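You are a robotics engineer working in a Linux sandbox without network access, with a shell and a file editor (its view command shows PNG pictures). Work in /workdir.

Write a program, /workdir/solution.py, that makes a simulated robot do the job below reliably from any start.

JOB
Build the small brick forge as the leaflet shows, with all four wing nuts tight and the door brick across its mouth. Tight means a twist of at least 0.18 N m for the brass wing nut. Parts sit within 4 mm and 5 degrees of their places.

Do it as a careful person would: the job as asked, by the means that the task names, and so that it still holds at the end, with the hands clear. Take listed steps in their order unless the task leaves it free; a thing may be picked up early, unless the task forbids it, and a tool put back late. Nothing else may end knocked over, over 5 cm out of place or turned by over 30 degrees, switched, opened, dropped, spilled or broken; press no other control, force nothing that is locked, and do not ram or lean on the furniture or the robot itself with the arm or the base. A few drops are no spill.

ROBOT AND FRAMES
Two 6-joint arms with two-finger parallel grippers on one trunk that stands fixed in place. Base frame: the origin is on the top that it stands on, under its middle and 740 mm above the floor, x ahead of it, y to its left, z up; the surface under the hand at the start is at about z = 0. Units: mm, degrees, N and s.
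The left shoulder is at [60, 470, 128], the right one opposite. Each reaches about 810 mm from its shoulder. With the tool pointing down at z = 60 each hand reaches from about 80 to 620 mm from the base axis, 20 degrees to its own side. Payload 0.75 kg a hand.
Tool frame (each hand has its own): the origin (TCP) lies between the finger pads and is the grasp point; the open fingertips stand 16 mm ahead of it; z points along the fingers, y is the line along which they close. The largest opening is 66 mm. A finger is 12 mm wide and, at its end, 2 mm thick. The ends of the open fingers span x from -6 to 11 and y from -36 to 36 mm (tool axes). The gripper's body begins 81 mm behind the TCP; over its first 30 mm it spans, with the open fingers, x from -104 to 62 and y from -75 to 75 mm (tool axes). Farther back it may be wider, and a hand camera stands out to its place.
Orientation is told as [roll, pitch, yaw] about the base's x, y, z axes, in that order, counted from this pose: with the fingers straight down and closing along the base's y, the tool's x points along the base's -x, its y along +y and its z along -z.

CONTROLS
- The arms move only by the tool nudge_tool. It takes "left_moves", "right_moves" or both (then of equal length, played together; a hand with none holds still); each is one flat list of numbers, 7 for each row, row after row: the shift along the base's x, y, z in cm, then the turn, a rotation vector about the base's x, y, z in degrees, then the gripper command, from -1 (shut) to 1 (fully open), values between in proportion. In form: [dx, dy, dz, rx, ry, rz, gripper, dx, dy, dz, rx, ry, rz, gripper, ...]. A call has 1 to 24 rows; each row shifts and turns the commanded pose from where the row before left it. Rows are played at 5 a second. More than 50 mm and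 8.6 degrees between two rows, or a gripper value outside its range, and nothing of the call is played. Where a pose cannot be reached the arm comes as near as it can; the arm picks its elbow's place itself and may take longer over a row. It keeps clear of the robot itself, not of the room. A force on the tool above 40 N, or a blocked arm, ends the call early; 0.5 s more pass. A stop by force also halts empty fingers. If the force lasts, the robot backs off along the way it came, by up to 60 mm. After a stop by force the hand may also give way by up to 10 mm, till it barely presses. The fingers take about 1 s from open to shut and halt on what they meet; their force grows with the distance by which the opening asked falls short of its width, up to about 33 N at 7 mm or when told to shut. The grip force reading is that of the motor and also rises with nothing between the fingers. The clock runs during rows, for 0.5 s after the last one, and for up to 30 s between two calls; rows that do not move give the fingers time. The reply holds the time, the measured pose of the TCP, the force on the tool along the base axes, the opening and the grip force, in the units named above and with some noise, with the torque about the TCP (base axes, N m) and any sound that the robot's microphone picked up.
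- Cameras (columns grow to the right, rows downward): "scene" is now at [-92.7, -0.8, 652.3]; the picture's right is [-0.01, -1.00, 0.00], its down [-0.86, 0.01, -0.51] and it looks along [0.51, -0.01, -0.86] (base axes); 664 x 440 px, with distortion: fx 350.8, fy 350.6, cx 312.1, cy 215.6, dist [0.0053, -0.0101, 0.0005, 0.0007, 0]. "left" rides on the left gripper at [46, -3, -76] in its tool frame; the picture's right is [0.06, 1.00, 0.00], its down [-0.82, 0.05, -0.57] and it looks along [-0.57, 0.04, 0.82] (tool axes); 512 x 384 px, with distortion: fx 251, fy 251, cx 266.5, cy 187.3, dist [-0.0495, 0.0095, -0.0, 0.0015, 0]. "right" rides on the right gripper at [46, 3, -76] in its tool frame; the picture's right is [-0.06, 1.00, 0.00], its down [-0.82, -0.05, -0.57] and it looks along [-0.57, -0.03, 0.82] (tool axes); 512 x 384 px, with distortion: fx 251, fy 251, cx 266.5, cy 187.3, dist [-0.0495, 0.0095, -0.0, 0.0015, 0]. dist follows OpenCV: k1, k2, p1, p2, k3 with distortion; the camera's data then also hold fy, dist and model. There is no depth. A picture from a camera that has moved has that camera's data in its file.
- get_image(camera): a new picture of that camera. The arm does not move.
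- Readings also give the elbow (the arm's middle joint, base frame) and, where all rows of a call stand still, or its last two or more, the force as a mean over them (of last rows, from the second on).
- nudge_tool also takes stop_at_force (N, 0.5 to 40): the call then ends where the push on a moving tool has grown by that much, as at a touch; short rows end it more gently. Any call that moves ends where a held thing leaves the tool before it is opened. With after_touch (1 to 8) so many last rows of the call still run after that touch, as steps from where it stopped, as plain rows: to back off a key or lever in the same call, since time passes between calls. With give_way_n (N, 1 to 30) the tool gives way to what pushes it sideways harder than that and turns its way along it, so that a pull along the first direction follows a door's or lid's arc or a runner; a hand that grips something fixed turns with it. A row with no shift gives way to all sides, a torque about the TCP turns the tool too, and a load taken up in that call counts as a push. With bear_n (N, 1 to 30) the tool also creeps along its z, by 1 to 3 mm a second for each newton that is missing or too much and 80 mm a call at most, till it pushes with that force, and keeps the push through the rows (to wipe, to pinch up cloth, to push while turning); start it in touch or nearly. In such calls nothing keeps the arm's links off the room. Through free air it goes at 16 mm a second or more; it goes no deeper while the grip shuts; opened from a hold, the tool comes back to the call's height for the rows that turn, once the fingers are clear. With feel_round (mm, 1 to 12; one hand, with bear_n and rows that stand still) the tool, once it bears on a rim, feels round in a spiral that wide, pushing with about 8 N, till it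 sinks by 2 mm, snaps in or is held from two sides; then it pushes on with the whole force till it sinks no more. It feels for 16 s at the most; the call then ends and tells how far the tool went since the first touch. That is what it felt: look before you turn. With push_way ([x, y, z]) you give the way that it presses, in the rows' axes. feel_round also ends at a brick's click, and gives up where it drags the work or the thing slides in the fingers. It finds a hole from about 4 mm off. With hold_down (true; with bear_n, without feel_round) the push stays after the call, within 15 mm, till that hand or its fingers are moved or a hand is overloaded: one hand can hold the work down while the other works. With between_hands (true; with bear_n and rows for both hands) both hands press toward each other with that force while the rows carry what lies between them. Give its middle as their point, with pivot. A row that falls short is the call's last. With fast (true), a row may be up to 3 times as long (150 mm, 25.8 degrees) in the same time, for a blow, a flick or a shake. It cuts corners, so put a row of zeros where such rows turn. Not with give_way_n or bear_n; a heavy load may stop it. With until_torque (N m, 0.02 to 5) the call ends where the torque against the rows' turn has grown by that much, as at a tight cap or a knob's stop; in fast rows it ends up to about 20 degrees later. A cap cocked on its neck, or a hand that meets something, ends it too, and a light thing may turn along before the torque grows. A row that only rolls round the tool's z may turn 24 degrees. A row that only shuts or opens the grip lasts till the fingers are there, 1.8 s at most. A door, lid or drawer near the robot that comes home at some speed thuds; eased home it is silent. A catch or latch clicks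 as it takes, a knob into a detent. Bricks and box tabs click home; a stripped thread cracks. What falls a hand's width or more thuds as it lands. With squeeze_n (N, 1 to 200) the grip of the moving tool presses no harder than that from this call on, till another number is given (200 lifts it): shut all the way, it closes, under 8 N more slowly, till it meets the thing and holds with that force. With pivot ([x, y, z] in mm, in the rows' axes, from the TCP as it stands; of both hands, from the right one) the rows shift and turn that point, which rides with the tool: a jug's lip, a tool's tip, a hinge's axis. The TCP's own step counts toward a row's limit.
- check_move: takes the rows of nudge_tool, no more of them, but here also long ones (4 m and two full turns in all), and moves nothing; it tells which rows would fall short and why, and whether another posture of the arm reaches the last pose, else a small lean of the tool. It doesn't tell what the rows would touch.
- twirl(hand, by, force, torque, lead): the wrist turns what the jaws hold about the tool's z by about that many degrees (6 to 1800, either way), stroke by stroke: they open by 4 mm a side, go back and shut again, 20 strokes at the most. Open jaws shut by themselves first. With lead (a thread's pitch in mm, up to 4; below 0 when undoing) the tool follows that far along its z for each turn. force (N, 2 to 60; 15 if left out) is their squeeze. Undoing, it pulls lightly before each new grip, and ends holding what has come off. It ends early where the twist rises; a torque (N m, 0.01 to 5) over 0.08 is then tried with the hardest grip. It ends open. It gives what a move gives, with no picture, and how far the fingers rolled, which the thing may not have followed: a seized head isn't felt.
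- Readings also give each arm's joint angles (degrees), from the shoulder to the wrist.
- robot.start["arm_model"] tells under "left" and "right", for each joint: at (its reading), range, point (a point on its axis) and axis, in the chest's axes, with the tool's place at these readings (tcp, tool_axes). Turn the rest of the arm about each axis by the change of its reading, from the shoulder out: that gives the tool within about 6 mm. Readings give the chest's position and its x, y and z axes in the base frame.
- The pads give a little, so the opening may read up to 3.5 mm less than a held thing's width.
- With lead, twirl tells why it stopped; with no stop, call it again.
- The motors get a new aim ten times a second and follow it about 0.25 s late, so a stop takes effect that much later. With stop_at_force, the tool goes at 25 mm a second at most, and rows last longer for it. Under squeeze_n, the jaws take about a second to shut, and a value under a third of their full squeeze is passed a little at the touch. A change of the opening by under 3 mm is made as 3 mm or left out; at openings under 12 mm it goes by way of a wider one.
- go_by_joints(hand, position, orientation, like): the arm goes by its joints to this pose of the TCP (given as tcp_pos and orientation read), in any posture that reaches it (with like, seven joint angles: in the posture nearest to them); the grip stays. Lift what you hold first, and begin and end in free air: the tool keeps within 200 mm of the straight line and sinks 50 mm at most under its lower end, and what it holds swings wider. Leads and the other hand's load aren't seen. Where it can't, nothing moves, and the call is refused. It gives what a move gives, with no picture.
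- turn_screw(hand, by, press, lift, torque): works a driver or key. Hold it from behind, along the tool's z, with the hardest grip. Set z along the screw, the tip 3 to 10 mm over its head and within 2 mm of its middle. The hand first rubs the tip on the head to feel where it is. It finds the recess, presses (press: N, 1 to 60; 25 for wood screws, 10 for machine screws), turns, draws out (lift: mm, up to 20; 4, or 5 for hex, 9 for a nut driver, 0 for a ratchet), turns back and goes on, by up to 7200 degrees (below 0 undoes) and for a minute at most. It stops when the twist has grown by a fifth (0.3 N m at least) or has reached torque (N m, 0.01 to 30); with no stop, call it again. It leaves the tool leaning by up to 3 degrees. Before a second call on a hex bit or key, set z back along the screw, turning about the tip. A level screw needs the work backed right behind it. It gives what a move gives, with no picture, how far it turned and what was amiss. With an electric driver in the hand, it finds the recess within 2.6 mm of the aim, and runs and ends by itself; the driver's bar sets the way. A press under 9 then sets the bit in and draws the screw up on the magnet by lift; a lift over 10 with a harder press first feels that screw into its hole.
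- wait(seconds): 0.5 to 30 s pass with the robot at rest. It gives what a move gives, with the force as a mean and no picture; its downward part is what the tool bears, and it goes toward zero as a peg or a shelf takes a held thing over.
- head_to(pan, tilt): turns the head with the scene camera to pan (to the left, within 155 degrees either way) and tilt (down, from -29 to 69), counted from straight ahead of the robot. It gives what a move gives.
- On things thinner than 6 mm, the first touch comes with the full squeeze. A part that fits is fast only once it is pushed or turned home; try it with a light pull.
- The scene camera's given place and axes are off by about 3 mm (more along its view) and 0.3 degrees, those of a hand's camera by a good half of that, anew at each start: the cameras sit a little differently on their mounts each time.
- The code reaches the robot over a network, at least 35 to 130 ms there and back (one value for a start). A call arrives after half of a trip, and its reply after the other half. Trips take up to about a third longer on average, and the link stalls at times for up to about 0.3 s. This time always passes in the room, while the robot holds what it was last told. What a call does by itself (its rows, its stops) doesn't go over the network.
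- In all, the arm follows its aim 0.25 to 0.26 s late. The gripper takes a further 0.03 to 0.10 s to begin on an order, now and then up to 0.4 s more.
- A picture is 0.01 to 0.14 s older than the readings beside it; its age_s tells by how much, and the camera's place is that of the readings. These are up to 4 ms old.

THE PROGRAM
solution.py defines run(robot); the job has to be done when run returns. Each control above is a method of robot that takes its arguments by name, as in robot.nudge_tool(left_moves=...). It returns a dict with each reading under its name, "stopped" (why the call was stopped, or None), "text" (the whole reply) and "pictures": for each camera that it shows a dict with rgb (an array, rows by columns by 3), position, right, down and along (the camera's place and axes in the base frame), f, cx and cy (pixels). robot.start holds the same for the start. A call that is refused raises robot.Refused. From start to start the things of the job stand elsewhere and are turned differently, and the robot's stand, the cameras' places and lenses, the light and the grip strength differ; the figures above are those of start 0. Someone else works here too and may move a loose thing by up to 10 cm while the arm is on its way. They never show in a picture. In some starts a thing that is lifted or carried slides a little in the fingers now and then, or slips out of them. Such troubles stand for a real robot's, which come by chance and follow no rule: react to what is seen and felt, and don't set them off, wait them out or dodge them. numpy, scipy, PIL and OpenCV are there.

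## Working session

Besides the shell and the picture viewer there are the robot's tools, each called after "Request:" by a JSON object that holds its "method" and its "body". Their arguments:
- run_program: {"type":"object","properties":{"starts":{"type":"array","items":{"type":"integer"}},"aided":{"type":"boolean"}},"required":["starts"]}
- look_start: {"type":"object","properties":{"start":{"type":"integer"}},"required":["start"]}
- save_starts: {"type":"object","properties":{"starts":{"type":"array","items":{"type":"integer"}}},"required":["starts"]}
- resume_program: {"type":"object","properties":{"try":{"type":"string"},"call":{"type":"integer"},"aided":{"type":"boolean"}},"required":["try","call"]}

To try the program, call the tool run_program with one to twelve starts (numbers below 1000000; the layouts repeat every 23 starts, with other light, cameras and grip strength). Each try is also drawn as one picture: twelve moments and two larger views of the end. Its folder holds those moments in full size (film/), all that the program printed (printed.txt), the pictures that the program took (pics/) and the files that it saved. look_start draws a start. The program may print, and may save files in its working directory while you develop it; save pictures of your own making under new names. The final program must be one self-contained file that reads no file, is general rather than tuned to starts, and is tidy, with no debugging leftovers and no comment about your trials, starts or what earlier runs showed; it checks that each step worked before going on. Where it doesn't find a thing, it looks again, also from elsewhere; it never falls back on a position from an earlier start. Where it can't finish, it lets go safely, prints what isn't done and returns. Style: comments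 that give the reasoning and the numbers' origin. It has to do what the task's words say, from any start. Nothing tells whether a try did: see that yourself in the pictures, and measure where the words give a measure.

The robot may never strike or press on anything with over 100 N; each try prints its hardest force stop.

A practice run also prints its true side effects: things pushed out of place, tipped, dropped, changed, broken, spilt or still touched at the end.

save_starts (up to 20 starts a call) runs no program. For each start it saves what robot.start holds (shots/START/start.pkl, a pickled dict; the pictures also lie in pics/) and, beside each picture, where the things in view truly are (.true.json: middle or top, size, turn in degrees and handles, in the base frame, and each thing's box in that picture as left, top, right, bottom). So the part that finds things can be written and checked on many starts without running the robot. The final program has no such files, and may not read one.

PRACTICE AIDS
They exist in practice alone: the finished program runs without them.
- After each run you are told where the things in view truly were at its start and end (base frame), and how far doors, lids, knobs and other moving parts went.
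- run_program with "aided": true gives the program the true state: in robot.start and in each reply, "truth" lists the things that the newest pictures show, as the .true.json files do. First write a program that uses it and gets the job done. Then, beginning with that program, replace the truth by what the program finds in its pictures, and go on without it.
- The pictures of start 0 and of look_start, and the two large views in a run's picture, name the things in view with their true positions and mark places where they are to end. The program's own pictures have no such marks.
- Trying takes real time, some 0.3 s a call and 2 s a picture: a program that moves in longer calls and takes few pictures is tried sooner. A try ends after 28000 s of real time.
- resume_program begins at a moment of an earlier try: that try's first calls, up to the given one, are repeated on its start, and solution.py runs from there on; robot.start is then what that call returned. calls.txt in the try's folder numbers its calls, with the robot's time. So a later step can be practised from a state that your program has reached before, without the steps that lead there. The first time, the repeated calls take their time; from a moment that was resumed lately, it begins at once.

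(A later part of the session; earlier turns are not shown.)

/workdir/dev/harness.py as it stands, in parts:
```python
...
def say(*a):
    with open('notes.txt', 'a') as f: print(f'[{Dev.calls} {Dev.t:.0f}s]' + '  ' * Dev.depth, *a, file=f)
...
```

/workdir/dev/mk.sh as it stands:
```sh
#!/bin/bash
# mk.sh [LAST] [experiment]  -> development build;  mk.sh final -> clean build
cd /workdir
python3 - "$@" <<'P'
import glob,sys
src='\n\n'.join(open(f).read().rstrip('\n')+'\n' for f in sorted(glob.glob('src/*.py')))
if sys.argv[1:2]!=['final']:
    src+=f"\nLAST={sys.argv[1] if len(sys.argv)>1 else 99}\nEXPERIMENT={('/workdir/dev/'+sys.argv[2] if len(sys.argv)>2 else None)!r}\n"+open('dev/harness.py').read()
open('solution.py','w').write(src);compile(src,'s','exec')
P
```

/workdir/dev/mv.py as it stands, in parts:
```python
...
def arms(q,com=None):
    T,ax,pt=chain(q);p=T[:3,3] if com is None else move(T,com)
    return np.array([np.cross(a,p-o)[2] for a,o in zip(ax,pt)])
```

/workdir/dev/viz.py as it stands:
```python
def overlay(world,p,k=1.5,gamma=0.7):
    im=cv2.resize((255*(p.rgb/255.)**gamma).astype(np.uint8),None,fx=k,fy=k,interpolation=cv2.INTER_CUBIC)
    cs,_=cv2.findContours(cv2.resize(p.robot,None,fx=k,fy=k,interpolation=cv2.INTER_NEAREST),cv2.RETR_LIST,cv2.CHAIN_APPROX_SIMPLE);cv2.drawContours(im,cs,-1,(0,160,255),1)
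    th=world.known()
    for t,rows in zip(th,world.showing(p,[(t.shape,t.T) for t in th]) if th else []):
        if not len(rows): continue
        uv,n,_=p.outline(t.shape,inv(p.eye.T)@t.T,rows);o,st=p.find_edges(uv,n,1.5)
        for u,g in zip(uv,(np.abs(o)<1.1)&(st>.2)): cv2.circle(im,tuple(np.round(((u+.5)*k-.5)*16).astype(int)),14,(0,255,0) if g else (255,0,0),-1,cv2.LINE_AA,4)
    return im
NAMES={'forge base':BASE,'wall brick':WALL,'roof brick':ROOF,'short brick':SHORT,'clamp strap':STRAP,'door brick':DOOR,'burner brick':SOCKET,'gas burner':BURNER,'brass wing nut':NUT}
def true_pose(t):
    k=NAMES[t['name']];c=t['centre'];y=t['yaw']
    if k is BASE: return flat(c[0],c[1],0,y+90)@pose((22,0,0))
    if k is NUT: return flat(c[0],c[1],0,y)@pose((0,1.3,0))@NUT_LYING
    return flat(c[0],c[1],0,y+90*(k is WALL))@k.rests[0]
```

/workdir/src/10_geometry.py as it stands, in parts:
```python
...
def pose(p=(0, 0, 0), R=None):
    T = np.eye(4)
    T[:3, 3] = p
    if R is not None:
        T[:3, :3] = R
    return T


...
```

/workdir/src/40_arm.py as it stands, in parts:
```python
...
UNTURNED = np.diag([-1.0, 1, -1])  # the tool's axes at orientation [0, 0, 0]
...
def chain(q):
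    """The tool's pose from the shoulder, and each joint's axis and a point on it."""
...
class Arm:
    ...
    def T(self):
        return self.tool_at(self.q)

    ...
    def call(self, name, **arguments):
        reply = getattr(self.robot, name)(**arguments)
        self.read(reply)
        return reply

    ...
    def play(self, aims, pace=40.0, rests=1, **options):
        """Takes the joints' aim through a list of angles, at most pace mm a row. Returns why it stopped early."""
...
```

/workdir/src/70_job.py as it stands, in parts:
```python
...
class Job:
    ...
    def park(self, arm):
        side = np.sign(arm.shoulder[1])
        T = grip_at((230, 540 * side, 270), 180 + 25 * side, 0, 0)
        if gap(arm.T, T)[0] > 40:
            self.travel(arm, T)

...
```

```bash
cd /workdir; cat src/70_job.py; cat dev/harness.py
```

```text
# ---------------------------------------------------------------------------
# The job: finding the parts, taking them, and putting them in place.
# ---------------------------------------------------------------------------

# How a part may sit in the fingers, in the tool's axes: the pads fix it across, but not along them.
IN_HAND = spread((1.5, 0.7, 1.5), (1.0, 2.5, 1.0))
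CARRIED = spread((1.0, 0.1, 1.0), (0.3, 1.5, 0.3))
SLID = spread((7, 1.5, 6), (3, 14, 3))


class Job:
    def __init__(self, robot):
        self.robot = robot
        self.world = World(robot)
        self.plan = Planner(self.world)
        self.done = {}  # the part that was built in at each step

    # ----- Moving about -----

    def travel(self, arm, T, opening=None):
        """Takes a hand through free air to a pose, after the other one has made way."""
        goal = arm.reach(T)
        if goal is None:
            raise Trouble(f"the {arm.side} arm does not reach that far")
        arm.anchor()
        if opening is not None:
            arm.opening = opening
        arm.follow(self.plan.path(arm, goal, arm.width if arm.load else max(arm.width, arm.opening)), 30 if arm.load else 42)

    def park(self, arm):
        side = np.sign(arm.shoulder[1])
        T = grip_at((230, 540 * side, 270), 180 + 25 * side, 0, 0)
        if gap(arm.T, T)[0] > 40:
            self.travel(arm, T)

    def make_way(self, arm):
        for other in self.world.arms:
            if other is not arm:
                self.park(other)

    def rise(self, arm, height):
        """Straight up by a height, or as much of it as the arm can."""
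        heights = [h for h in np.linspace(height, 0, 9) if arm.reach(raised(arm.T, h)) is not None]
        if heights and heights[0] > 0:
            arm.follow(arm.line(raised(arm.T, heights[0])), 14)

    # ----- Finding things -----

    def missing(self):
        return [kind for kind in KINDS if len(self.world.known(kind)) < kind.count]

    def look(self, arm):
        """A picture from a hand. What it holds may have slid, and is then sought more widely."""
        world, load = self.world, arm.load
        if load:
            world.loosen(load, CARRIED)
        picture = world.look(arm.side)
        if load and picture.supports.get(load, 0) < 0.55:
            world.loosen(load, SLID)
            picture.supports.update(world.fit(picture, [load]))
        for thing in world.known():
            if thing.doubts > (0 if thing.merit < 0.75 else 1) and thing.parent is None and thing is not world.base:
                self.refind(picture, thing)
        if NUT in self.missing():
            world.spot_nuts(picture)
        return picture

    def refind(self, picture, thing):
        """Forgets a thing and looks for it near where it was: someone may have moved it by 10 cm."""
        near = thing.T[:3, 3]
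        self.world.lose(thing)
        return self.world.detect(picture, [thing.kind], near, 120 + thing.shape.radius, usual=False)

    def survey(self):
        """Three pictures from the head, with the arms out of the way. Clear finds go first, so that
        they can account for their pixels before the doubtful ones are weighed."""
        world, pictures = self.world, []
        for arm in world.arms:
            self.park(arm)
        for pan in (28, -28, 0):
            self.robot.head_to(pan=pan, tilt=55)
            pictures.insert(0, world.look("scene"))
            for thing in world.known():
                if thing.doubts > 0 and thing.parent is None and (thing is not world.base or not self.done):
                    world.lose(thing)
        for kinds, least, usual in (([BASE, LEAFLET], 0.5, True), (KINDS, 0.75, True), (KINDS, 0.75, True), (KINDS, 0.62, False)):
            for picture in pictures:
                world.recall(picture)
                world.detect(picture, [kind for kind in kinds if kind is not NUT], usual=usual, least=least)
        for picture in pictures:
            world.recall(picture)
            world.spot_nuts(picture)

    def view(self, arm, point, height):
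        """Shows a hand's camera a point on the table from about a height."""
        outward = yaw_of(pose(R=np.c_[unit((point - arm.shoulder) * [1, 1, 0]), Y, Z]))
        for rise, lean, aside in itertools.product((0, 50), (0, -15, 15, -30, 30), (150, -150, 90, -90, 30, -30)):
            T = grip_at(point, outward + aside, lean, 0)
            camera = T @ self.world.eyes[arm.side].local
            # The fingers hide the lower half of the picture, so the point is put above its middle.
            sight = unit(camera[:3, 2] - 0.3 * camera[:3, 1])
            T = pose(point + sight * (height + rise + 76) / sight[2] - camera[:3, 3]) @ T
            q = arm.reach(T)
            if q is not None and self.plan.strain(q) < 1 and self.plan.room(arm, q, OPEN, self.plan.obstacles(), 35) >= 35:
                self.make_way(arm)
                self.travel(arm, T, OPEN)
                return self.look(arm)
        return None

    def calibrate(self):
        """Each hand looks at its side of the table, which tells its errors before it comes near anything."""
        for arm in self.world.arms:
            side = np.sign(arm.shoulder[1])
            for x, y in ((280, 330), (420, 200), (260, 110)):
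                picture = self.view(arm, np.array([x, side * y, 0.0]), 215)
                if picture:
                    self.world.detect(picture, [kind for kind in self.missing() if kind is not NUT], least=0.7)

    def seek(self, kind):
        """Looks for a missing part: from the head, then with the hands over the whole table."""
        def found():
            return any(not thing.built_in for thing in self.world.known(kind))
        self.survey()
        places = [np.array([x, y, 0.0]) for x in (120, 330, 540) for y in range(-600, 601, 200)]
        # What the head cannot see lies behind other things, most of all behind the forge.
        places.sort(key=lambda p: norm(p - self.world.base.T[:3, 3] - 170 * X) if self.world.known(BASE) else 0)
        for point in places:
            if found():
                return
            for arm in sorted(self.world.arms, key=lambda arm: norm(arm.shoulder - point)):
                picture = self.view(arm, point, 170)
                if picture:
                    if kind is not NUT:
                        self.world.detect(picture, [kind], usual=False)
                    break
        if not found():
            raise Trouble(f"no loose {kind.name} is to be seen")

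    # ----- Taking and placing -----

    def inspect(self, thing):
        """Has a hand look closely at a part of which only the place is known."""
        spot = thing.T[:3, 3] * [1, 1, 0]
        for arm in sorted(self.world.arms, key=lambda arm: norm(arm.shoulder - spot)):
            picture = self.view(arm, spot, 60) or self.view(arm, spot, 140)
            if picture:
                self.world.lose(thing)
                if self.world.detect(picture, [thing.kind], spot, 40, usual=False):
                    return
                self.world.spot_nuts(picture)
                raise Trouble(f"the {thing.kind.name} is not where it was seen")
        self.world.lose(thing)
        raise Trouble(f"no hand gets to see the {thing.kind.name}")

    def pick(self, thing, stop):
        arm, grip, world = stop.arm, stop.grip, self.world
        self.make_way(arm)
        planned = thing.T
        hover = next(T for h in (HOVER, HOVER - 15, 20) for T in [raised(stop.tool, h)] if arm.reach(T) is not None or h == 20)
        self.travel(arm, hover, stop.opening)
        for height in (None, 22 if thing.kind in (NUT, STRAP, DOOR) else None):
            if height:
                arm.follow(arm.line(raised(thing.T @ grip.tool, height)), 14)
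            elif height is None and arm is None:
                continue
            world.loosen(thing, spread(1, 1) * ON_TABLE ** 2)
            picture = self.look(arm)
            if thing.local is not None and picture.supports.get(thing, 0) < 0.5:
                self.refind(picture, thing)
            if thing.local is None or max(np.divide(gap(planned, thing.T), (14, 14))) > 1:
                raise Trouble(f"the {thing.kind.name} is not where it was")
            if thing.kind not in (NUT, STRAP, DOOR):
                break
        if not self.plan.take_hold(arm, thing.kind, thing.T, grip, self.plan.obstacles(thing)):
            raise Trouble(f"no room for this grip on the {thing.kind.name}")
        tool = thing.T @ grip.tool
        fine = thing.kind in (NUT, STRAP)
        clear = 10 if fine else 30
        arm.follow(arm.line(raised(tool, clear)), 14)
        arm.settle(raised(tool, clear), (1.5, 1.5, 4, 1.5, 1.5, 1.5), tries=3)
        arm.follow(arm.line(raised(tool, 2)), 10, free=False)
        if arm.miss(tool, (0, 0, 0))[2] < -6:
            raise Trouble(f"the fingers met something over the {thing.kind.name}")
        arm.settle(tool, (0.8, 0.8, 0.7, 1, 1, 1) if fine else (1.3, 1.3, 1.3, 1, 1, 1), (0, 0, 12), tries=4)
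        held = inv(arm.T) @ thing.T
        arm.set_opening(0)
        if not -4.5 < arm.width - grip.width < 2.5:
            world.loosen(thing, spread(8, 10) * ON_TABLE ** 2)
            raise Trouble(f"the fingers closed to {arm.width:.1f} mm on the {thing.kind.name}")
        # The pads centre the part and square it up; along them it stays where it was.
        shift = twist_between(inv(grip.tool), held) * [1, 0, 1, 0, 1, 0]
        world.set(thing, arm.T @ twisted(inv(grip.tool), shift), IN_HAND, arm)
        arm.load = thing
        self.rise(arm, 30)
        self.check_load(arm)

    def check_load(self, arm):
        """Looks at what a hand holds, and returns the picture."""
        if arm.width < 4:
            raise Trouble(f"the {arm.load.kind.name} has left the fingers")
        picture = self.look(arm)
        if picture.supports.get(arm.load, 0) < 0.4:
            raise Trouble(f"the {arm.load.kind.name} does not show in the fingers")
        return picture

    def place(self, goal, stop):
        """Brings the part in a hand to a goal and lets go."""
        arm, world, plan = stop.arm, self.world, self.plan
        thing, kind = arm.load, arm.load.kind
        frame = Node(local=np.eye(4)) if not goal.final else world.known(SOCKET)[0] if kind is BURNER else world.base
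        local = inv(frame.T) @ goal.T

        def tool(height):
            return raised(frame.T @ local, height) @ inv(thing.local)

        self.travel(arm, plan.entry(kind, goal, tool(0)))
        if goal.final:
            self.check_load(arm)
            grip = stop.grip._replace(tool=inv(thing.local))
            stop = plan.set_in(arm, kind, goal._replace(T=frame.T @ local), grip, plan.obstacles(thing), 1.0)
            if stop is None:
                raise Trouble(f"the {kind.name} sits badly in the fingers")
            self.thread_in(arm, tool, goal.gate)
        arm.follow(arm.line(tool(stop.drop + 2)), 9, free=not goal.final)
        if kind in (SHORT, SOCKET, DOOR) and goal.final:  # no rod guides these
            self.look(arm)
            arm.settle(tool(stop.drop + 2), (0.9, 0.9, 2, 1.5, 1.5, 1), tries=3)
        arm.follow([arm.dipped(arm.q, arm.miss(tool(stop.drop - 1), (0, 0, 0))[2] * -1)], 9, free=False)
        if arm.miss(tool(stop.drop), (0, 0, 0))[2] < -6:
            raise Trouble(f"the {kind.name} does not go down")
        self.let_go(arm, stop.opening, frame.T @ local)
        self.rise(arm, 45)

    def thread_in(self, arm, tool, gate):
        """Lines a part up just over its rods or its gap, and lowers it the first few mm."""
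        thing = arm.load
        foot = move(thing.local, Z * thing.shape.low[2])
        snug = {SHORT: 0.8, SOCKET: 0.6, DOOR: 1.0}.get(thing.kind, 0.35)
        slack = (snug, snug, 1.5, 0.7, 0.7, snug * (8 if thing.kind in (NUT, BURNER) else 0.8))
        for attempt in range(6):
            def ready():
                return arm.tool_at(arm.dipped(arm.angles_for(tool(gate)), -4))
            arm.follow(arm.line(ready()), 10)
            self.check_load(arm)
            arm.settle(ready(), slack, foot)
            arm.follow([arm.dipped(arm.q, 11 - arm.miss(ready(), foot)[2])], 6, free=False)
            if arm.miss(tool(gate), foot)[2] > 2.5:
                return
            self.check_load(arm)
            arm.follow([arm.dipped(arm.q, -5)], 6, free=False)
        raise Trouble(f"the {thing.kind.name} does not go in")

    def let_go(self, arm, opening, T):
        """Opens the fingers; the part is then expected at T."""
        thing = arm.load
        arm.set_opening(opening)
        arm.load = None
        self.world.set(thing, T, spread((2, 2, 1), (0.5, 0.5, 2)))

    # ----- The steps -----

    def carry(self, thing, goal):
        """One pick and place on the way to a goal. Returns whether the part is now there."""
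        way = self.plan.route(thing, goal)
        if way is None:
            raise Trouble(f"no way to bring the {thing.kind.name} to its place")
        _, pick, end, place = way
        base = self.world.base
        local = inv(base.T) @ end.T
        self.pick(thing, pick)
        self.place(end._replace(T=base.T @ local) if end.final else end, place)
        if end.final:
            self.world.set(thing, thing.T, spread((2, 2, 2), (0.5, 0.5, 2)), base)
        picture = self.look(pick.arm)
        if not end.final:
            return False
        far, angle = gap(thing.local, local)
        if picture.supports.get(thing, 0) < 0.45 or far > 3 or angle > 3.5:
            raise Trouble(f"the {thing.kind.name} sits {far:.1f} mm and {angle:.1f} degrees off")
        thing.built_in = True
        return True

    def step(self, number):
        kind, place = STEPS[number]
        for _ in range(12):
            try:
                loose = [thing for thing in self.world.known(kind) if not thing.built_in]
                if not loose:
                    self.seek(kind)
                    continue
                goal = forge_goal(kind, self.world.base.T @ place)
                thing = min(loose, key=lambda t: norm(t.T[:2, 3] - goal.T[:2, 3]))
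                if thing.sketchy:
                    self.inspect(thing)
                elif self.carry(thing, goal):
                    self.done[number] = thing
                    return
            except Trouble as trouble:
                self.recover(trouble)
        raise Trouble(f"gave up on the {kind.name}")

    def recover(self, trouble):
        for arm in self.world.arms:
            if arm.load:
                raise RuntimeError(trouble)
            if arm.T[2, 3] < 80:
                arm.set_opening(max(arm.opening, 45))
                self.rise(arm, 50)

    def build(self):
        self.survey()
        self.calibrate()
        for number in range(len(STEPS)):
            self.step(number)

# ======================= development harness =======================
import pickle, os, time, traceback, glob
np.set_printoptions(precision=2, suppress=True, linewidth=200)
exec(open('/workdir/dev/viz.py').read())
class Dev:
    calls = 0; t = 0; depth = 0; job = None; frozen = None
def say(*a):
    with open('notes.txt', 'a') as f: print(f'[{Dev.calls} {Dev.t:.0f}s]' + '  ' * Dev.depth, *a, file=f)
class Spy:
    def __init__(s, robot): s.robot = robot; s.start = robot.start; s.Refused = robot.Refused
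    def __getattr__(s, name):
        def f(**k):
            r = getattr(s.robot, name)(**k); Dev.calls += 1; Dev.t = r.get('time_s', Dev.t); Dev.last = r
            extra = [l for l in r['text'].split('\n') if not l.startswith(('left_', 'right_', 'chest', 'head pan', 'time_s', 'taken')) and 'allow a turn' not in l and l.strip()]
            if extra or r['stopped']: say('  !!', name, r['stopped'], str(extra)[:400])
            if name == 'get_image':
                with open('pics.pkl', 'ab') as g: pickle.dump((Dev.calls, k['camera'], {a: b for a, b in r['pictures'][k['camera']].items() if a != 'rgb'}, r.get('truth'), snapshot(Dev.job) if os.path.exists('/workdir/dev/SNAP') else None), g)
            return r
        return f
def brief(a):
    if isinstance(a, Arm): return a.side
    if isinstance(a, Node): return f'{a.kind.name}@{a.T[:3,3].round(1)}/{yaw_of(a.T):.0f}' if a.local is not None else a.kind.name
    if isinstance(a, Kind): return a.name
    if isinstance(a, Stop): return f'Stop({a.arm.side} {brief(a.tool)} o{a.opening:.0f} d{a.drop})'
    if isinstance(a, Goal): return f'Goal({brief(a.T)} {a.final})'
    if isinstance(a, np.ndarray) and a.shape == (4, 4): return f'<{a[:3,3].round(1)} y{yaw_of(a):.0f} t{tilt_of(a):.0f}>'
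    if isinstance(a, Picture) or callable(a): return '.'
    if isinstance(a, (list, tuple)): return '[' + ','.join(brief(x) for x in a[:6]) + ']'
    return str(a)[:70]
def trace(cls, name):
    f = getattr(cls, name)
    def g(self, *a, **k):
        say(name, *[brief(x) for x in a]); Dev.depth += 1
        try: return f(self, *a, **k)
        except Trouble as e:
            if not hasattr(e, 'told'): e.told = 1; say('TROUBLE', e)
            raise
        finally: Dev.depth -= 1
    setattr(cls, name, g)
for n, f in list(vars(Job).items()):
    if callable(f) and n not in ('__init__', 'look', 'missing', 'make_way', 'park', 'check_load', 'rise', 'build', 'travel', 'loose', 'seen'): trace(Job, n)
def wrap(cls, name):
    def deco(h):
        f = getattr(cls, name); setattr(cls, name, lambda self, *a, **k: h(f, self, *a, **k))
    return deco
def shot(w, p, tag=''):
    os.makedirs('ov', exist_ok=True); cv2.imwrite(f'ov/{Dev.calls:04d}{tag}.jpg', overlay(w, p)[:, :, ::-1], [1, 88])
@wrap(World, 'look')
def _(f, w, cam):
    before = {t: t.local.copy() for t in w.known()}; arm = w.eyes[cam].parent; t0 = time.process_time()
    T0 = arm.T; p = f(w, cam)
    txt = ' '.join(f'{t.kind.name[:6]}{"*" if t.parent in w.arms else ""}:{s:.2f}' + (f'({gap(before[t], t.local)[0]:.1f},{gap(before[t], t.local)[1]:.1f})' if max(gap(before[t], t.local)) > 0.5 else '') for t, s in p.supports.items())
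    say('look', cam, f'corr {twist_between(T0, arm.T)[:3].round(1)} {gap(T0, arm.T)[1]:.1f}' if cam != 'scene' else '', txt, f'cpu {time.process_time() - t0:.1f}')
    shot(w, p); return p
@wrap(World, 'detect')
def _(f, w, p, kinds, *a, **k):
    t0 = time.process_time(); r = f(w, p, kinds, *a, **k)
    if r: say('found', [(brief(t), round(float(t.merit), 2)) for t in r], f'cpu {time.process_time() - t0:.1f}'); shot(w, p, 'd')
    return r
@wrap(Arm, 'settle')
def _(f, arm, goal, slack, point=(0, 0, 0), **k):
    c = Dev.calls; m0 = arm.miss(goal, point); r = f(arm, goal, slack, point, **k)
    say('settle', (m0 / [1, 1, 1, DEG, DEG, DEG]).round(1), '->', (arm.miss(goal, point) / [1, 1, 1, DEG, DEG, DEG]).round(2), Dev.calls - c, 'calls'); return r
@wrap(Arm, 'follow')
def _(f, arm, path, pace=40, free=True):
    q0 = arm.q.copy(); f(arm, path, pace, free)
    with open('moves.pkl', 'ab') as g: pickle.dump(dict(call=Dev.calls, side=arm.side, q0=q0, path=path, aim=arm.aim, q=arm.q, free=free, pace=pace, load=arm.load and arm.load.kind.name, com=arm.load and arm.load.local[:3, 3], adrift=arm.adrift, F=arm.reply[arm.side + '_contact_force']), g)
    if pace != 40: say('follow', len(path), pace, '' if free else 'contact', 'lag', twist_between(arm.T, arm.tool_at(path[-1]))[:3].round(1), 'at', arm.T[:3, 3].round(1), 'bias', arm.bias.round(1), 'F', arm.reply[arm.side + '_contact_force'], 'w', arm.width)
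@wrap(Arm, 'set_opening')
def _(f, arm, *a, **k):
    f(arm, *a, **k); say('opening', a, arm.width, arm.reply[arm.side + '_grasp_force'])
@wrap(Planner, 'route')
def _(f, pl, *a):
    t0 = time.process_time(); r = f(pl, *a); say('route', brief(r), f'cpu {time.process_time() - t0:.1f}'); return r
@wrap(Job, 'step')
def _(f, job, number):
    checkpoint(job, number)
    if number >= LAST: raise SystemExit
    return f(job, number)
def snapshot(job):
    w = job.world; ix = lambda n: None if n is None else w.nodes.index(n)
    nodes = [{k: (('#', ix(v)) if isinstance(v, (Node, Arm)) else v) for k, v in vars(n).items() if k not in ('robot', 'kind', 'shape', 'reply')} for n in w.nodes]
    return pickle.dumps(dict(nodes=nodes, P=w.P, rack=w.rack, last_view=w.last_view, done={k: ix(v) for k, v in job.done.items()}, calls=Dev.calls))
def restore(job, blob):
    d = pickle.loads(blob); w = job.world
    for n, s in zip(w.nodes, d['nodes']):
        for k, v in s.items(): setattr(n, k, w.nodes[v[1]] if isinstance(v, tuple) and len(v) == 2 and v[0] == '#' else v)
    w.P, w.rack, w.last_view = d['P'], d['rack'], d['last_view']
    job.done = {k: w.nodes[v] for k, v in d['done'].items()}; Dev.calls = d['calls']
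def checkpoint(job, number):
    r = job.robot.wait(seconds=0.5)
    os.makedirs('/workdir/tmp/ck', exist_ok=True)
    key = '_'.join(str(v) for v in [r['time_s']] + [round(x) for x in r['left_tcp_pos'] + r['right_tcp_pos']])
    pickle.dump((number, snapshot(job), r['time_s'], r['left_tcp_pos'] + r['right_tcp_pos']), open(f'/workdir/tmp/ck/{os.path.basename(os.getcwd())}_{Dev.calls}.pkl', 'wb'))
    say('CHECKPOINT step', number, 'call', Dev.calls)
def resume(robot):
    s = robot.start; best = None
    for f in glob.glob('/workdir/tmp/ck/*.pkl'):
        number, blob, t, pos = pickle.load(open(f, 'rb'))
        d = abs(t - s['time_s']) + np.abs(np.array(pos) - (s['left_tcp_pos'] + s['right_tcp_pos'])).max()
        if best is None or d < best[0]: best = d, number, blob, f
    first = pickle.load(open('/workdir/shots/0/start.pkl', 'rb')); robot.start = dict(s, pictures=first['pictures'])
    job = Job(robot); restore(job, best[2]); say('resumed', best[0], best[3])
    for a in job.world.arms: a.read(s)
    return job, best[1]
real_run = globals().get('run')
def run(robot):
    robot = Spy(robot); t0 = time.process_time()
    try:
        if robot.start['time_s'] > 1:
            job, number = resume(robot); Dev.job = job
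            if EXPERIMENT: exec(open(EXPERIMENT).read(), globals()); experiment(job)
            else:
                for n in range(number, len(STEPS)): job.step(n)
                if hasattr(job, 'finish'): job.finish()
        elif real_run:
            init = Job.__init__
            def hook(s, *a): init(s, *a); Dev.job = s
            Job.__init__ = hook; real_run(robot)
        else:
            Dev.job = job = Job(robot); job.build()
    except SystemExit: pass
    except BaseException:
        say(traceback.format_exc()); print(traceback.format_exc()[-700:])
    w = Dev.job.world
    say('END', [(brief(t), t.built_in) for t in w.known()]); print('calls', Dev.calls, 'time', Dev.t, 'cpu', round(time.process_time() - t0), 'done', len(Dev.job.done), 'troubles', open('notes.txt').read().count('TROUBLE'))
```

View /workdir/start0/pics/000_scene.png

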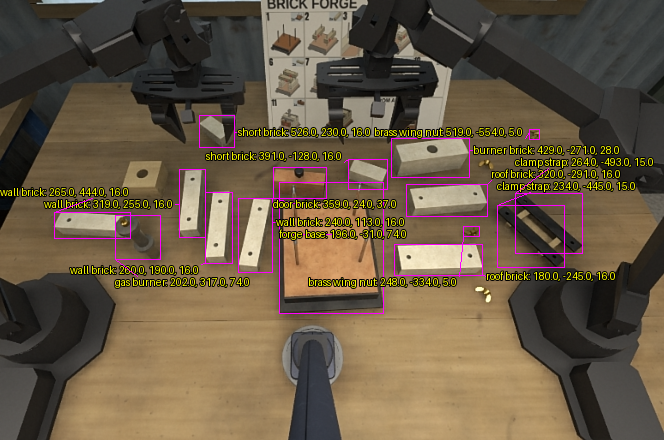

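```bash
cd /workdir; cat dev/mv.py dev/e1.py dev/base.py; cut -c1-230 runs/009_start1/notes.txt | sed -n 20,140p
```

```text
from base import *
def loadall(f):
    out=[]
    with open(f,'rb') as g:
        while True:
            try: out.append(pickle.load(g))
            except EOFError: return out
def arms(q,com=None):
    T,ax,pt=chain(q);p=T[:3,3] if com is None else move(T,com)
    return np.array([np.cross(a,p-o)[2] for a,o in zip(ax,pt)])
def experiment(job):
    w=job.world;arm=w.arms[1];arm.adrift=True;arm.bias[:]=0
    say('before',arm.q,arm.aim);arm.anchor();say('after',arm.q,arm.aim,arm.reply['text'][:600])
    for q3 in (40,30,25,22,20,18,16,14,12):
        q=np.array([30,20,q3,0,110,0.]);t=twist_between(chain(arm.aim)[0],chain(q)[0])/[10,10,10,DEG,DEG,DEG]
        r=job.robot.check_move(right_moves=[*map(float,t),1]);say(q3,r['text'][:300])
import glob,sys
for f in sorted(glob.glob('/workdir/src/*.py')):
    exec(compile(open(f).read(),f,'exec'),globals())
import pickle,json
from tools import montage,start,truth
np.set_printoptions(precision=2,suppress=True,linewidth=170)
[17 28s]     follow 1 42  lag [ 4.2  1.9 -1. ] at [225.8 538.1 271. ] bias [ 0.4  0.5 -0.9 -0.2  0.2  0.3] F [5.0, 1.0, 2.8] w 65.9
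[18 31s]     follow 1 42  lag [-2.4 -1.9  3.2] at [ 232.5 -325.3  209.7] bias [ 0.4 -0.7 -0.5  0.  -0.1  0.1] F [0.5, 0.2, 3.1] w 65.9
[19 31s]     look right corr [-2.3  6.4  4.6] 4.0 base:0.91 burner:0.98 strap:0.93 roof b:0.99 strap:0.97 door b:0.94 cpu 0.5
[19 31s]   view right [ 420. -200.    0.] 215
[20 33s]     follow 1 42  lag [ 1.9 -2.6  2.6] at [ 368.1 -198.6  210.3] bias [-0.  -0.9 -0.7  0.1  0.1  0. ] F [-6.4, -5.4, -2.8] w 65.9
[21 33s]     look right corr [ 1.  -0.7 -4.6] 0.2 base:0.83 door b:1.00 burner:1.00(0.5,0.0) wall b:0.60 strap:0.80(0.6,0.1) cpu 0.1
[21 33s]   view right [ 260. -110.    0.] 215
[22 35s]     follow 1 42  lag [ 1.5 -0.9 -4. ] at [ 213.2 -130.8  216.9] bias [-0.3 -0.7 -0.2  0.1 -0.2 -0.3] F [3.7, 8.8, 2.4] w 65.9
[23 35s]     look right corr [-1.  -0.1  1.1] 0.3 base:0.96 wall b:0.95 burner:0.97 burner:0.65 wall b:0.88 short :0.97 door b:1.00 short :0.96 wall b:0.42 cpu 0.1
[24 37s] CHECKPOINT step 0 call 24
[24 37s] step 0
[24 37s]   carry wall brick@[293.7  49.8  16. ]/-174 Goal(<[337.2 -32.3  53.9] y0 t0> True)
[24 37s]     route [4.0681516155477695,Stop(left <[309.3  51.5  23.8] y6 t168> o56 d0),Goal(<[337.2 -32.3  53.9] y0 t0> True),Stop(left <[321.5 -32.3  61.7] y-180 t168> o45 d15)] cpu 0.5
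[24 37s]     pick wall brick@[293.7  49.8  16. ]/-174 Stop(left <[309.3  51.5  23.8] y6 t168> o56 d0)
[25 41s]       follow 1 42  lag [ 3.8 -0.9 -2.1] at [ 226.2 -539.1  272.1] bias [ 0.   0.6 -0.6 -0.1 -0.1  0.2] F [4.3, -0.3, 2.2] w 65.9
[27 48s]       follow 4 42  lag [-2.3 -0.8 12.1] at [311.5  52.3  61.8] bias [ 0.4 -1.  -0.6 -0.   0.4 -0.3] F [1.5, -0.2, 3.0] w 55.9
[28 48s]       look left corr [-0.8 -1.4 -0.9] 0.1 base:0.35 wall b:0.81 wall b:1.00(0.5,0.2) cpu 0.2
[29 50s]       follow 1 14  lag [-2.6 -1.6  1.7] at [311.4  53.4  52.1] bias [ 0.2 -1.5  0.  -0.4 -0.3 -0.1] F [7.5, -11.0, -1.9] w 55.9
[31 51s]       settle [-2.6 -1.6  1.7 -0.7 -0.1 -0.3] -> [-0.79 -0.73  0.88 -0.17 -0.46 -0.06] 2 calls
[32 53s]       follow 3 10 contact lag [ 0.6 -1.1 -0.3] at [308.2  52.8  26.1] bias [-0.1 -1.5  0.  -0.2 -0.1 -0.2] F [0.5, 0.0, 2.8] w 55.9
[33 54s]       settle [ 0.6 -1.1 -2.3 -0.2 -0.1 -0.2] -> [ 0.85 -1.04  0.73  0.09  0.05 -0.27] 1 calls
[34 55s]       opening (0,) 35.1 32.9
[35 57s]       follow 3 14  lag [-0.1 -0.5  1.8] at [308.   53.1  50. ] bias [-0.1 -1.6 -0.3 -0.3 -0.   0.1] F [1.3, -1.8, -6.4] w 35.1
[36 57s]       look left corr [-0.1  0.5  0.6] 0.1 base:0.71 wall b:0.98 wall b*:0.96(1.1,0.3) cpu 0.3
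[36 57s]     place Goal(<[337.2 -32.3  53.9] y0 t0> True) Stop(left <[321.5 -32.3  61.7] y-180 t168> o45 d15)
[38 67s]       follow 9 30  lag [1.2 0.4 1. ] at [321.  -32.7 187.1] bias [-0.1 -0.9 -1.9  0.2  0.9 -0.2] F [-4.4, 8.4, -4.2] w 35.1
[39 67s]       look left corr [-0.5 -1.   0.4] 0.1 base:0.79 burner:0.84 burner:0.88 short :0.86 wall b*:0.86(0.8,0.2) cpu 0.2
[39 67s]       thread_in left . 110.09743618179381
[40 69s]         follow 2 10  lag [-1.4  1.6  2.6] at [324.1 -33.6 171. ] bias [-0.2 -3.   1.6  0.2 -1.1 -0.1] F [8.6, -20.9, 3.1] w 35.1
[41 69s]         look left corr [-0.  -0.1 -0.5] 0.1 base:0.84 burner:0.65 burner:0.80 short :0.83 wall b*:0.90 cpu 0.1
[49 77s]         settle [-1.1  1.4  3.2 -0.4 -0.3 -0.5] -> [-0.76  2.16 -2.4   0.96  0.31  0.15] 8 calls
[50 78s]         follow 1 6 contact lag [ 0.8  0.1 -7.9] at [323.1 -34.6 170.4] bias [-0.2 -2.1 -0.6  0.1  0.1 -0.1] F [-4.0, 7.2, -2.5] w 35.1
[51 78s]         look left corr [ 0.  -0.1 -0.1] 0.0 base:0.86 burner:0.67 burner:0.81 short :0.78 wall b*:0.86 cpu 0.1
[52 80s]         follow 1 6 contact lag [ 0.9 -1.  -5.7] at [322.1 -33.4 181. ] bias [-0.2 -2.1 -0.6  0.1  0.1 -0.1] F [5.1, -9.9, -0.4] w 35.1
[53 81s]         follow 1 10  lag [ 2.  -0.3 -9. ] at [320.8 -31.7 182.7] bias [-0.1 -1.1 -0.7  0.2  0.  -0.2] F [-7.4, 15.5, -6.2] w 35.1
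[54 81s]         look left corr [ 0.1 -0.1  0. ] 0.0 base:0.91 burner:0.77 burner:0.88 short :0.80 wall b*:0.85 cpu 0.1
[62 90s]         settle [ 1.8  0.2 -9.1  0.9  0.3  0.2] -> [ 0.8   0.38  0.42 -0.1   0.02  0.08] 8 calls
[63 91s]         follow 1 6 contact lag [-0.7 -0.3  2.8] at [323.1 -32.6 159.9] bias [-0.1 -1.2 -0.8  0.4  0.1 -0. ] F [-6.7, 15.6, -6.5] w 35.1
[64 96s]       follow 7 9 contact lag [-0.5  0.4  1.3] at [323.5 -32.6  75.3] bias [-0.1 -1.2 -0.8  0.4  0.1 -0. ] F [0.8, -1.9, 2.7] w 35.1
[65 97s]       follow 1 9 contact lag [-0.4  0.   0.1] at [323.8 -32.5  73.5] bias [-0.1 -1.2 -0.8  0.4  0.1 -0. ] F [-3.0, 6.5, 0.3] w 35.1
[65 97s]       let_go left 45.0 <[337.2 -32.2  53.9] y0 t0>
[66 98s]         opening (np.float64(45.0),) 45.1 0.1
[67 100s]       follow 4 14  lag [-1.1  0.8  3.6] at [324.3 -33.3 114.8] bias [-0.1 -1.2 -0.6  0.4  0.3 -0.1] F [-1.5, 3.8, -3.9] w 45.1
[68 100s]     look left corr [ 0.  -0.1 -0.2] 0.0 base:0.78 short :0.93 burner:0.75 wall b:0.92(0.9,0.1) cpu 0.3
[69 102s] CHECKPOINT step 1 call 69
[69 102s] step 1
[69 102s]   carry wall brick@[129.9 -28.5  16. ]/117 Goal(<[ 337.6 -150.2   54. ] y0 t0> True)
[69 102s]     route [1.1,Stop(right <[124.  -17.1  23.9] y117 t172> o56 d0),Goal(<[ 337.6 -150.2   54. ] y0 t0> True),Stop(right <[ 350.5 -150.2   62. ] y0 t172> o45 d7)] cpu 0.5
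[69 102s]     pick wall brick@[129.9 -28.5  16. ]/117 Stop(right <[124.  -17.1  23.9] y117 t172> o56 d0)
[71 109s]       follow 4 42  lag [ 4.   1.3 -5.1] at [226.  538.7 275.1] bias [-0.1  0.1 -0.4  0.4 -0.1 -0.1] F [3.3, 1.0, 3.6] w 45.1
[72 114s]       follow 2 42  lag [-0.6 -2.4 11.8] at [124.6 -14.7  62.1] bias [ 0.  -1.4  0.3 -0.  -0.2  0.3] F [1.2, 0.8, 3.9] w 55.9
[73 114s]       look right corr [ 0.3  0.4 -0.3] 0.2 base:0.95 roof b:0.90 wall b:1.00 cpu 0.2
[74 116s]       follow 1 14  lag [-0.2  1.2 -0.3] at [124.2 -18.   54.2] bias [ 0.1 -1.2  0.   0.1 -0.2  0.2] F [1.8, 9.5, -1.8] w 55.9
[74 116s]       settle [-0.2  1.2 -0.3  0.1  0.1  0.1] -> [-0.15  1.24 -0.27  0.06  0.1   0.12] 0 calls
[75 118s]       follow 3 10 contact lag [-0.6  1.9  0.4] at [124.6 -18.6  25.5] bias [ 0.1 -1.2  0.   0.1 -0.2  0.2] F [0.0, 1.3, 3.6] w 55.9
[77 120s]       settle [-0.6  1.9 -1.6  0.1  0.2  0.3] -> [ 0.32  0.58 -0.42 -0.51  0.02  0.37] 2 calls
[78 121s]       opening (0,) 35.1 32.4
[79 123s]       follow 3 14  lag [ 0.3 -1.   0.4] at [124.  -16.5  54.1] bias [ 0.1 -1.5 -0.2 -0.2 -0.3  0.2] F [0.8, 0.3, -7.1] w 35.1
[80 123s]       look right corr [ 0.1 -0.2  0.1] 0.0 base:0.93 wall b*:0.99(0.6,0.4) cpu 0.3
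[80 123s]     place Goal(<[ 337.6 -150.2   54. ] y0 t0> True) Stop(right <[ 350.5 -150.2   62. ] y0 t172> o45 d7)
[82 134s]       follow 8 30  lag [-0.6  0.7 -2.3] at [ 350.2 -150.9  193.1] bias [ 0.1 -1.2 -0.2  0.2 -0.2 -0.1] F [1.0, 0.6, 0.6] w 35.1
[83 134s]       look right corr [-0.3 -0.5  0. ] 0.1 burner:0.99 wall b:0.96 base:0.89 roof b:0.89 wall b*:0.90 cpu 0.2
[83 134s]       thread_in right . 109.95612155691312
[84 136s]         follow 2 10  lag [1.  0.  1.4] at [ 348.6 -150.4  175.4] bias [ 0.1 -1.  -0.7  0.2  0.2 -0.5] F [-1.0, -0.1, 0.8] w 35.1
[85 136s]         look right corr [-0.1 -0.1 -0.3] 0.0 burner:1.00 wall b:0.89 base:0.88 roof b:0.90 wall b*:0.84 cpu 0.1
[89 140s]         settle [ 1.3  0.1  1.7 -0.1 -0.1  0.3] -> [ 0.16 -0.06  1.2  -0.06  0.35  0.01] 4 calls
[90 141s]         follow 1 6 contact lag [-0.5 -0.5  0.2] at [ 350.5 -149.1  165.7] bias [ 0.1 -1.2 -0.7 -0.  -0.1 -0. ] F [-4.0, -5.9, -3.2] w 35.1
[91 145s]       follow 8 9 contact lag [-1.8 -0.4 -0.5] at [ 351.9 -149.6   70.4] bias [ 0.1 -1.2 -0.7 -0.  -0.1 -0. ] F [2.4, 0.9, 2.0] w 35.1
[92 147s]       follow 1 9 contact lag [-0.4  0.  -1.6] at [ 352.  -150.    68.5] bias [ 0.1 -1.2 -0.7 -0.  -0.1 -0. ] F [-4.8, -6.5, 0.4] w 35.1
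[92 147s]       let_go right 45.0 <[ 337.7 -150.2   54. ] y0 t0>
[93 148s]         opening (np.float64(45.0),) 45.1 0.0
[94 150s]       follow 4 14  lag [-0.6 -1.  -3.4] at [ 353.3 -148.4  116.5] bias [ 0.1 -1.  -0.3 -0.1 -0.2  0.2] F [1.2, -0.1, -5.6] w 45.1
[95 150s]     look right corr [ 0.  -0.1  0.1] 0.1 base:0.94 roof b:0.80 wall b:0.94 burner:0.98 wall b:0.95(0.9,0.4) cpu 0.2
[96 151s] CHECKPOINT step 2 call 96
[96 151s] step 2
[96 151s]   carry short brick@[494.6   7.2  16. ]/36 Goal(<[395.5 -91.   54. ] y90 t0> True)
[96 151s]     route [6.981998328334596,Stop(right <[491.9   5.2  30.2] y-144 t155> o43 d0),Goal(<[159.1  56.4  16. ] y26 t0> False),Stop(right <[156.1  55.   30.3] y-154 t155> o45 d0)] cpu 1.3
[96 151s]     pick short brick@[494.6   7.2  16. ]/36 Stop(right <[491.9   5.2  30.2] y-144 t155> o43 d0)
[98 160s]       follow 6 42  lag [-0.4  4.5 -7.1] at [492.3   0.8  87.4] bias [ 0.1  0.4 -1.5 -0.2 -0.3  0.2] F [-9.5, -10.5, 0.5] w 42.2
[99 160s]       look right corr [ 0.5 -0.4  0.3] 0.1 short :0.72 short :1.00 cpu 0.1
[100 162s]       follow 3 14  lag [-0.6 -1.4  9.8] at [492.7   6.5  50.4] bias [-0.  -1.  -0.6 -0.1 -0.3 -0.1] F [1.3, 0.9, 3.9] w 42.2
[102 164s]       settle [-0.6 -1.4  9.8  0.3 -0.3  0.2] -> [-0.16 -1.46 -3.11 -0.17 -0.09  0.4 ] 2 calls
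[103 166s]       follow 3 10 contact lag [-2.5 -1.2 -5.2] at [494.6   6.2  37.4] bias [-0.  -1.5 -0.6 -0.1 -0.4 -0. ] F [0.6, 1.3, 3.6] w 42.2
[103 166s]       TROUBLE the fingers met something over the short brick
[103 166s]   recover the fingers met something over the short brick
[104 167s]     opening (45,) 45.1 0.1
[105 169s]     follow 5 14  lag [ 0.2 -2.1  0.2] at [495.2   7.6  86.1] bias [-0.  -1.9  0.1 -0.5 -0.6  0.3] F [2.2, 1.3, -4.8] w 45.1
[105 169s]   carry short brick@[494.8   7.   16. ]/36 Goal(<[395.5 -91.   54. ] y90 t0> True)
[105 169s]     route [6.776266629901117,Stop(right <[492.1   5.   30.2] y-144 t155> o43 d0),Goal(<[212.5  64.4  16. ] y-1 t0> False),Stop(right <[209.1  64.4  30.3] y179 t155> o45 d0)] cpu 1.3
[105 169s]     pick short brick@[494.8   7.   16. ]/36 Stop(right <[492.1   5.   30.2] y-144 t155> o43 d0)
[106 171s]       follow 1 42  lag [-1.4  2.2 -0.5] at [493.5   2.8  80.7] bias [ 0.1 -1.5 -0.6 -0.3 -0.2  0.3] F [3.1, 3.4, -2.9] w 42.2
[107 171s]       look right corr [ 0.1 -0.  -0. ] 0.0 short :0.79 short :0.00 cpu 0.1
[107 171s]       refind . short brick@[494.9   7.   16. ]/36
[107 171s]         found [('short brick@[486.  100.6  16. ]/39', 0.62)] cpu 0.4
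[107 171s]       TROUBLE the short brick is not where it was
[107 171s]   recover the short brick is not where it was
[107 171s]   carry short brick@[486.  100.6  16. ]/39 Goal(<[395.5 -91.   54. ] y90 t0> True)
[107 171s]     route [4.771878201023791,Stop(left <[488.6 102.7  25.2] y-141 t155> o56 d0),Goal(<[175.4  64.9  16. ] y13 t0> False),Stop(left <[178.7  65.7  25.3] y-167 t155> o45 d0)] cpu 1.8
[107 171s]     pick short brick@[486.  100.6  16. ]/39 Stop(left <[488.6 102.7  25.2] y-141 t155> o56 d0)
[108 179s]       follow 1 42  lag [ 3.9 -1.  -5.7] at [ 226.1 -539.   275.7] bias [ 0.3  0.4 -0.7 -0.4  0.   0.4] F [4.1, -0.8, 2.9] w 42.2
[109 184s]       follow 1 42  lag [ 2.9  0.6 14.8] at [485.7 102.1  60.4] bias [ 0.4 -0.2 -2.4 -0.4  1.4 -0.3] F [-12.9, 8.5, -0.8] w 56.2
[110 184s]       look left corr [ 1.   0.4 -1.3] 0.1 burner:0.85(0.2,1.5) short :1.00(1.0,0.1) cpu 0.1
[111 185s]       follow 1 14  lag [-2.5 -3.1 -2.6] at [490.9 104.8  57.8] bias [-0.1 -0.7 -1.2 -0.2  0.4  0. ] F [-4.0, 2.0, -2.5] w 56.2
[112 186s]       settle [-2.5 -3.1 -2.6  0.  -0.4 -0.3] -> [-0.26  0.88 -0.46 -0.04 -0.03  0.3 ] 1 calls
[113 188s]       follow 3 10 contact lag [0.2 0.3 3. ] at [488.2 101.4  24.2] bias [ 0.  -0.7 -0.9 -0.2  0.3 -0.1] F [0.8, -1.3, 3.4] w 56.2
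[113 188s]       settle [ 0.2  0.3  1.  -0.2 -0.  -0. ] -> [ 0.25  0.25  1.   -0.15 -0.02 -0.  ] 0 calls
[114 189s]       opening (0,) 35.1 33.5
[115 191s]       follow 3 14  lag [ 1.3 -0.6  9. ] at [486.7 102.5  43.7] bias [ 0.  -1.4 -1.3 -0.1  0.6 -0.2] F [6.7, -4.6, -4.3] w 35.1
[116 191s]       look left corr [-0.  -0.1  0.2] 0.0 burner:0.79 short *:1.00(1.1,0.5) cpu 0.2
[116 191s]     place Goal(<[175.4  64.9  16. ] y13 t0> False) Stop(left <[178.7  65.7  25.3] y-167 t155> o45 d0)
[118 200s]       follow 6 30  lag [-1.6  5.1 -4.1] at [179.8  60.7  47.3] bias [ 0.  -1.4 -0.4  0.1  0.5 -0.1] F [0.7, 1.0, 3.0] w 35.1
[119 202s]       follow 2 9  lag [-0.1  0.3 -1.3] at [178.3  65.5  26.5] bias [ 0.  -1.3 -0.2 -0.1  0.3 -0.1] F [-0.1, -1.1, 3.2] w 35.1
[120 203s]       follow 1 9 contact lag [-0.3 -0.  -1.2] at [178.1  66.5  23.4] bias [ 0.  -1.3 -0.2 -0.1  0.3 -0.1] F [-3.4, 4.4, 3.9] w 35.1
[120 203s]       let_go left 45.0 <[175.4  64.9  16. ] y13 t0>
[121 206s]         opening (np.float64(45.0),) 45.1 0.0
[122 207s]       follow 4 14  lag [ 0.1 -1.4 -1.1] at [178.   67.9  69.5] bias [ 0.  -1.  -0.4 -0.2  0.1 -0.1] F [0.6, -2.3, -4.9] w 45.1
[123 207s]     look left corr [-0.4 -0.2  0.4] 0.1 wall b:0.80 base:0.41 short :1.00(0.8,0.1) cpu 0.1
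[123 207s]   carry short brick@[174.7  65.1  16.3]/13 Goal(<[395.6 -91.   54. ] y90 t0> True)
[123 207s]     route [0.4,Stop(right <[173.6  64.9  26.2] y13 t172> o56 d0),Goal(<[395.6 -91.   54. ] y90 t0> True),Stop(right <[395.6 -92.2  63.9] y90 t172> o45 d0)] cpu 0.5
[123 207s]     pick short brick@[174.7  65.1  16.3]/13 Stop(right <[173.6  64.9  26.2] y13 t172> o56 d0)
[124 212s]       follow 1 42  lag [ 3.8  2.6 -1. ] at [226.2 537.4 271. ] bias [ 0.1  0.4 -1.1 -0.   0.4 -0.2] F [4.8, 1.3, 2.9] w 45.1
```

```bash
cd /workdir; cat > dev/e1.py <<'E'
def experiment(job):
    w=job.world;arm=w.arms[1];rng=np.random.default_rng(1);log=[]
    def rec(tag):
        r=arm.reply;log.append(dict(tag=tag,aim=arm.aim.copy(),q=arm.q.copy(),F=r['right_contact_force'],Fm=r.get('right_mean force'),M=r['right_wrist_torque'],text=r['text'] if 'reach' in r['text'] else '',t=r['time_s'],ja=r['right_joint angles']))
    def goto(q):
        arm.aim=np.array(q,float);T=pose(arm.shoulder)@chain(arm.aim)[0]
        arm.call("go_by_joints", hand=arm.side, position=T[:3, 3].tolist(), like=arm.reply[arm.side + "_joint angles"],orientation=Rotation.from_matrix(T[:3, :3] @ UNTURNED).as_euler("xyz", degrees=True).tolist())
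        arm.adrift=False;rec('goto')
    job.park(arm)
    for q3,q2 in ((90,5),(60,18),(40,28),(30,34),(24,38),(19,41)):
        q0=np.array([10,q2,q3,0,min(118,180-q2-q3),0.])
        try: goto(q0)
        except Exception as e: say('refused',q3,e);continue
        for k in range(26):
            d=rng.normal(size=6)*[.4,1.2,1.0,.5,.5,.5]
            if k>=18:
                try: goto(q0+d)
                except Exception as e: say('refused',q3,e)
                continue
            s=arm.play([q0+d],rests=3);rec('rows' if not s else s)
            if s: goto(q0)
            elif k%6==0: arm.call('wait',seconds=2);rec('wait')
    pickle.dump(log,open('log.pkl','wb'))
E
dev/mk.sh 99 e1.py; ls tmp/ck; head -c 600 runs/009_start1/calls.txt; sed -n 24,26p runs/009_start1/calls.txt | cut -c1-200
```

```text
008_start1_22.pkl
008_start7_22.pkl
008_start7_54.pkl
009_start1_24.pkl
009_start1_69.pkl
009_start1_96.pkl
009_start7_101.pkl
009_start7_24.pkl
009_start7_49.pkl
1 1.0 s go_by_joints
2 4.6 s nudge_tool
3 5.4 s go_by_joints
4 9.2 s nudge_tool
5 10.7 s head_to
6 10.8 s get_image
7 12.5 s head_to
8 12.6 s get_image
9 14.0 s head_to
10 14.1 s get_image
11 19.9 s nudge_tool
12 20.0 s get_image
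13 22.5 s nudge_tool
14 22.6 s get_image
15 24.5 s nudge_tool
16 24.6 s get_image
17 28.5 s nudge_tool
18 30.8 s nudge_tool
19 30.9 s get_image
20 33.2 s nudge_tool
21 33.3 s get_image
22 35.3 s nudge_tool
23 35.4 s get_image
24 36.6 s wait
25 40.8 s nudge_tool
26 46.2 s nudge_tool
27 48.0 s nudge_tool
28 48.1 s get_image
29 49.5 s nudge_tool
30 50.4 s nudge_tool
31 524 36.6 s wait
25 40.8 s nudge_tool
26 46.2 s nudge_tool
```

Request:
{"method": "resume_program", "body": {"try": "009_start1", "call": 24}}

```text
start 1: the program ran to its end; ended at 282 s after 181 calls; force stops 0; side effects: none; picture: runs/010_start1/film.png
truly, at the start (base frame, mm): forge base middle [313.0, -90.0, 74.0], turned -90.0 degrees; wall brick middle [292.0, 51.0, 16.0], turned -84.0 degrees; wall brick middle [173.0, 172.0, 16.0], turned -100.0 degrees; wall brick middle [128.0, -27.0, 16.0], turned -153.0 degrees; wall brick middle [293.0, 355.0, 16.0], turned 126.0 degrees; short brick middle [492.0, 8.0, 16.0], turned 36.0 degrees; roof brick middle [62.0, -184.0, 16.0], turned -156.0 degrees; clamp strap middle [265.0, -434.0, 15.0], turned -8.0 degrees; short brick middle [485.0, 214.0, 16.0], turned -145.0 degrees; roof brick middle [585.0, -432.0, 16.0], turned -19.0 degrees; clamp strap middle [257.0, -490.0, 15.0], turned -8.0 degrees; burner brick middle [368.0, -300.0, 28.0], turned -141.0 degrees; gas burner middle [421.0, 131.0, 74.0], turned -130.0 degrees; door brick middle [497.0, -162.0, 37.0], turned 90.0 degrees; brass wing nut middle [397.0, -540.0, 5.0], turned 104.0 degrees; brass wing nut middle [407.0, -640.0, 5.0], turned -79.0 degrees
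truly, at the end (base frame, mm): forge base middle [313.0, -90.0, 74.0], turned -90.0 degrees; wall brick middle [292.0, 51.0, 16.0], turned -84.0 degrees; wall brick middle [173.0, 172.0, 16.0], turned -100.0 degrees; wall brick middle [128.0, -27.0, 16.0], turned -153.0 degrees; wall brick middle [293.0, 355.0, 16.0], turned 126.0 degrees; short brick middle [492.0, 8.0, 16.0], turned 36.0 degrees; roof brick middle [62.0, -184.0, 16.0], turned -156.0 degrees; clamp strap middle [265.0, -434.0, 15.0], turned -8.0 degrees; short brick middle [485.0, 214.0, 16.0], turned -145.0 degrees; roof brick middle [585.0, -432.0, 16.0], turned -19.0 degrees; clamp strap middle [257.0, -490.0, 15.0], turned -8.0 degrees; burner brick middle [368.0, -300.0, 28.0], turned -141.0 degrees; gas burner middle [421.0, 131.0, 74.0], turned -130.0 degrees; door brick middle [497.0, -162.0, 37.0], turned 90.0 degrees; brass wing nut middle [397.0, -540.0, 5.0], turned 104.0 degrees; brass wing nut middle [407.0, -640.0, 5.0], turned -79.0 degrees
calls 205 time 281.5 cpu 1 done 0 troubles 0
```

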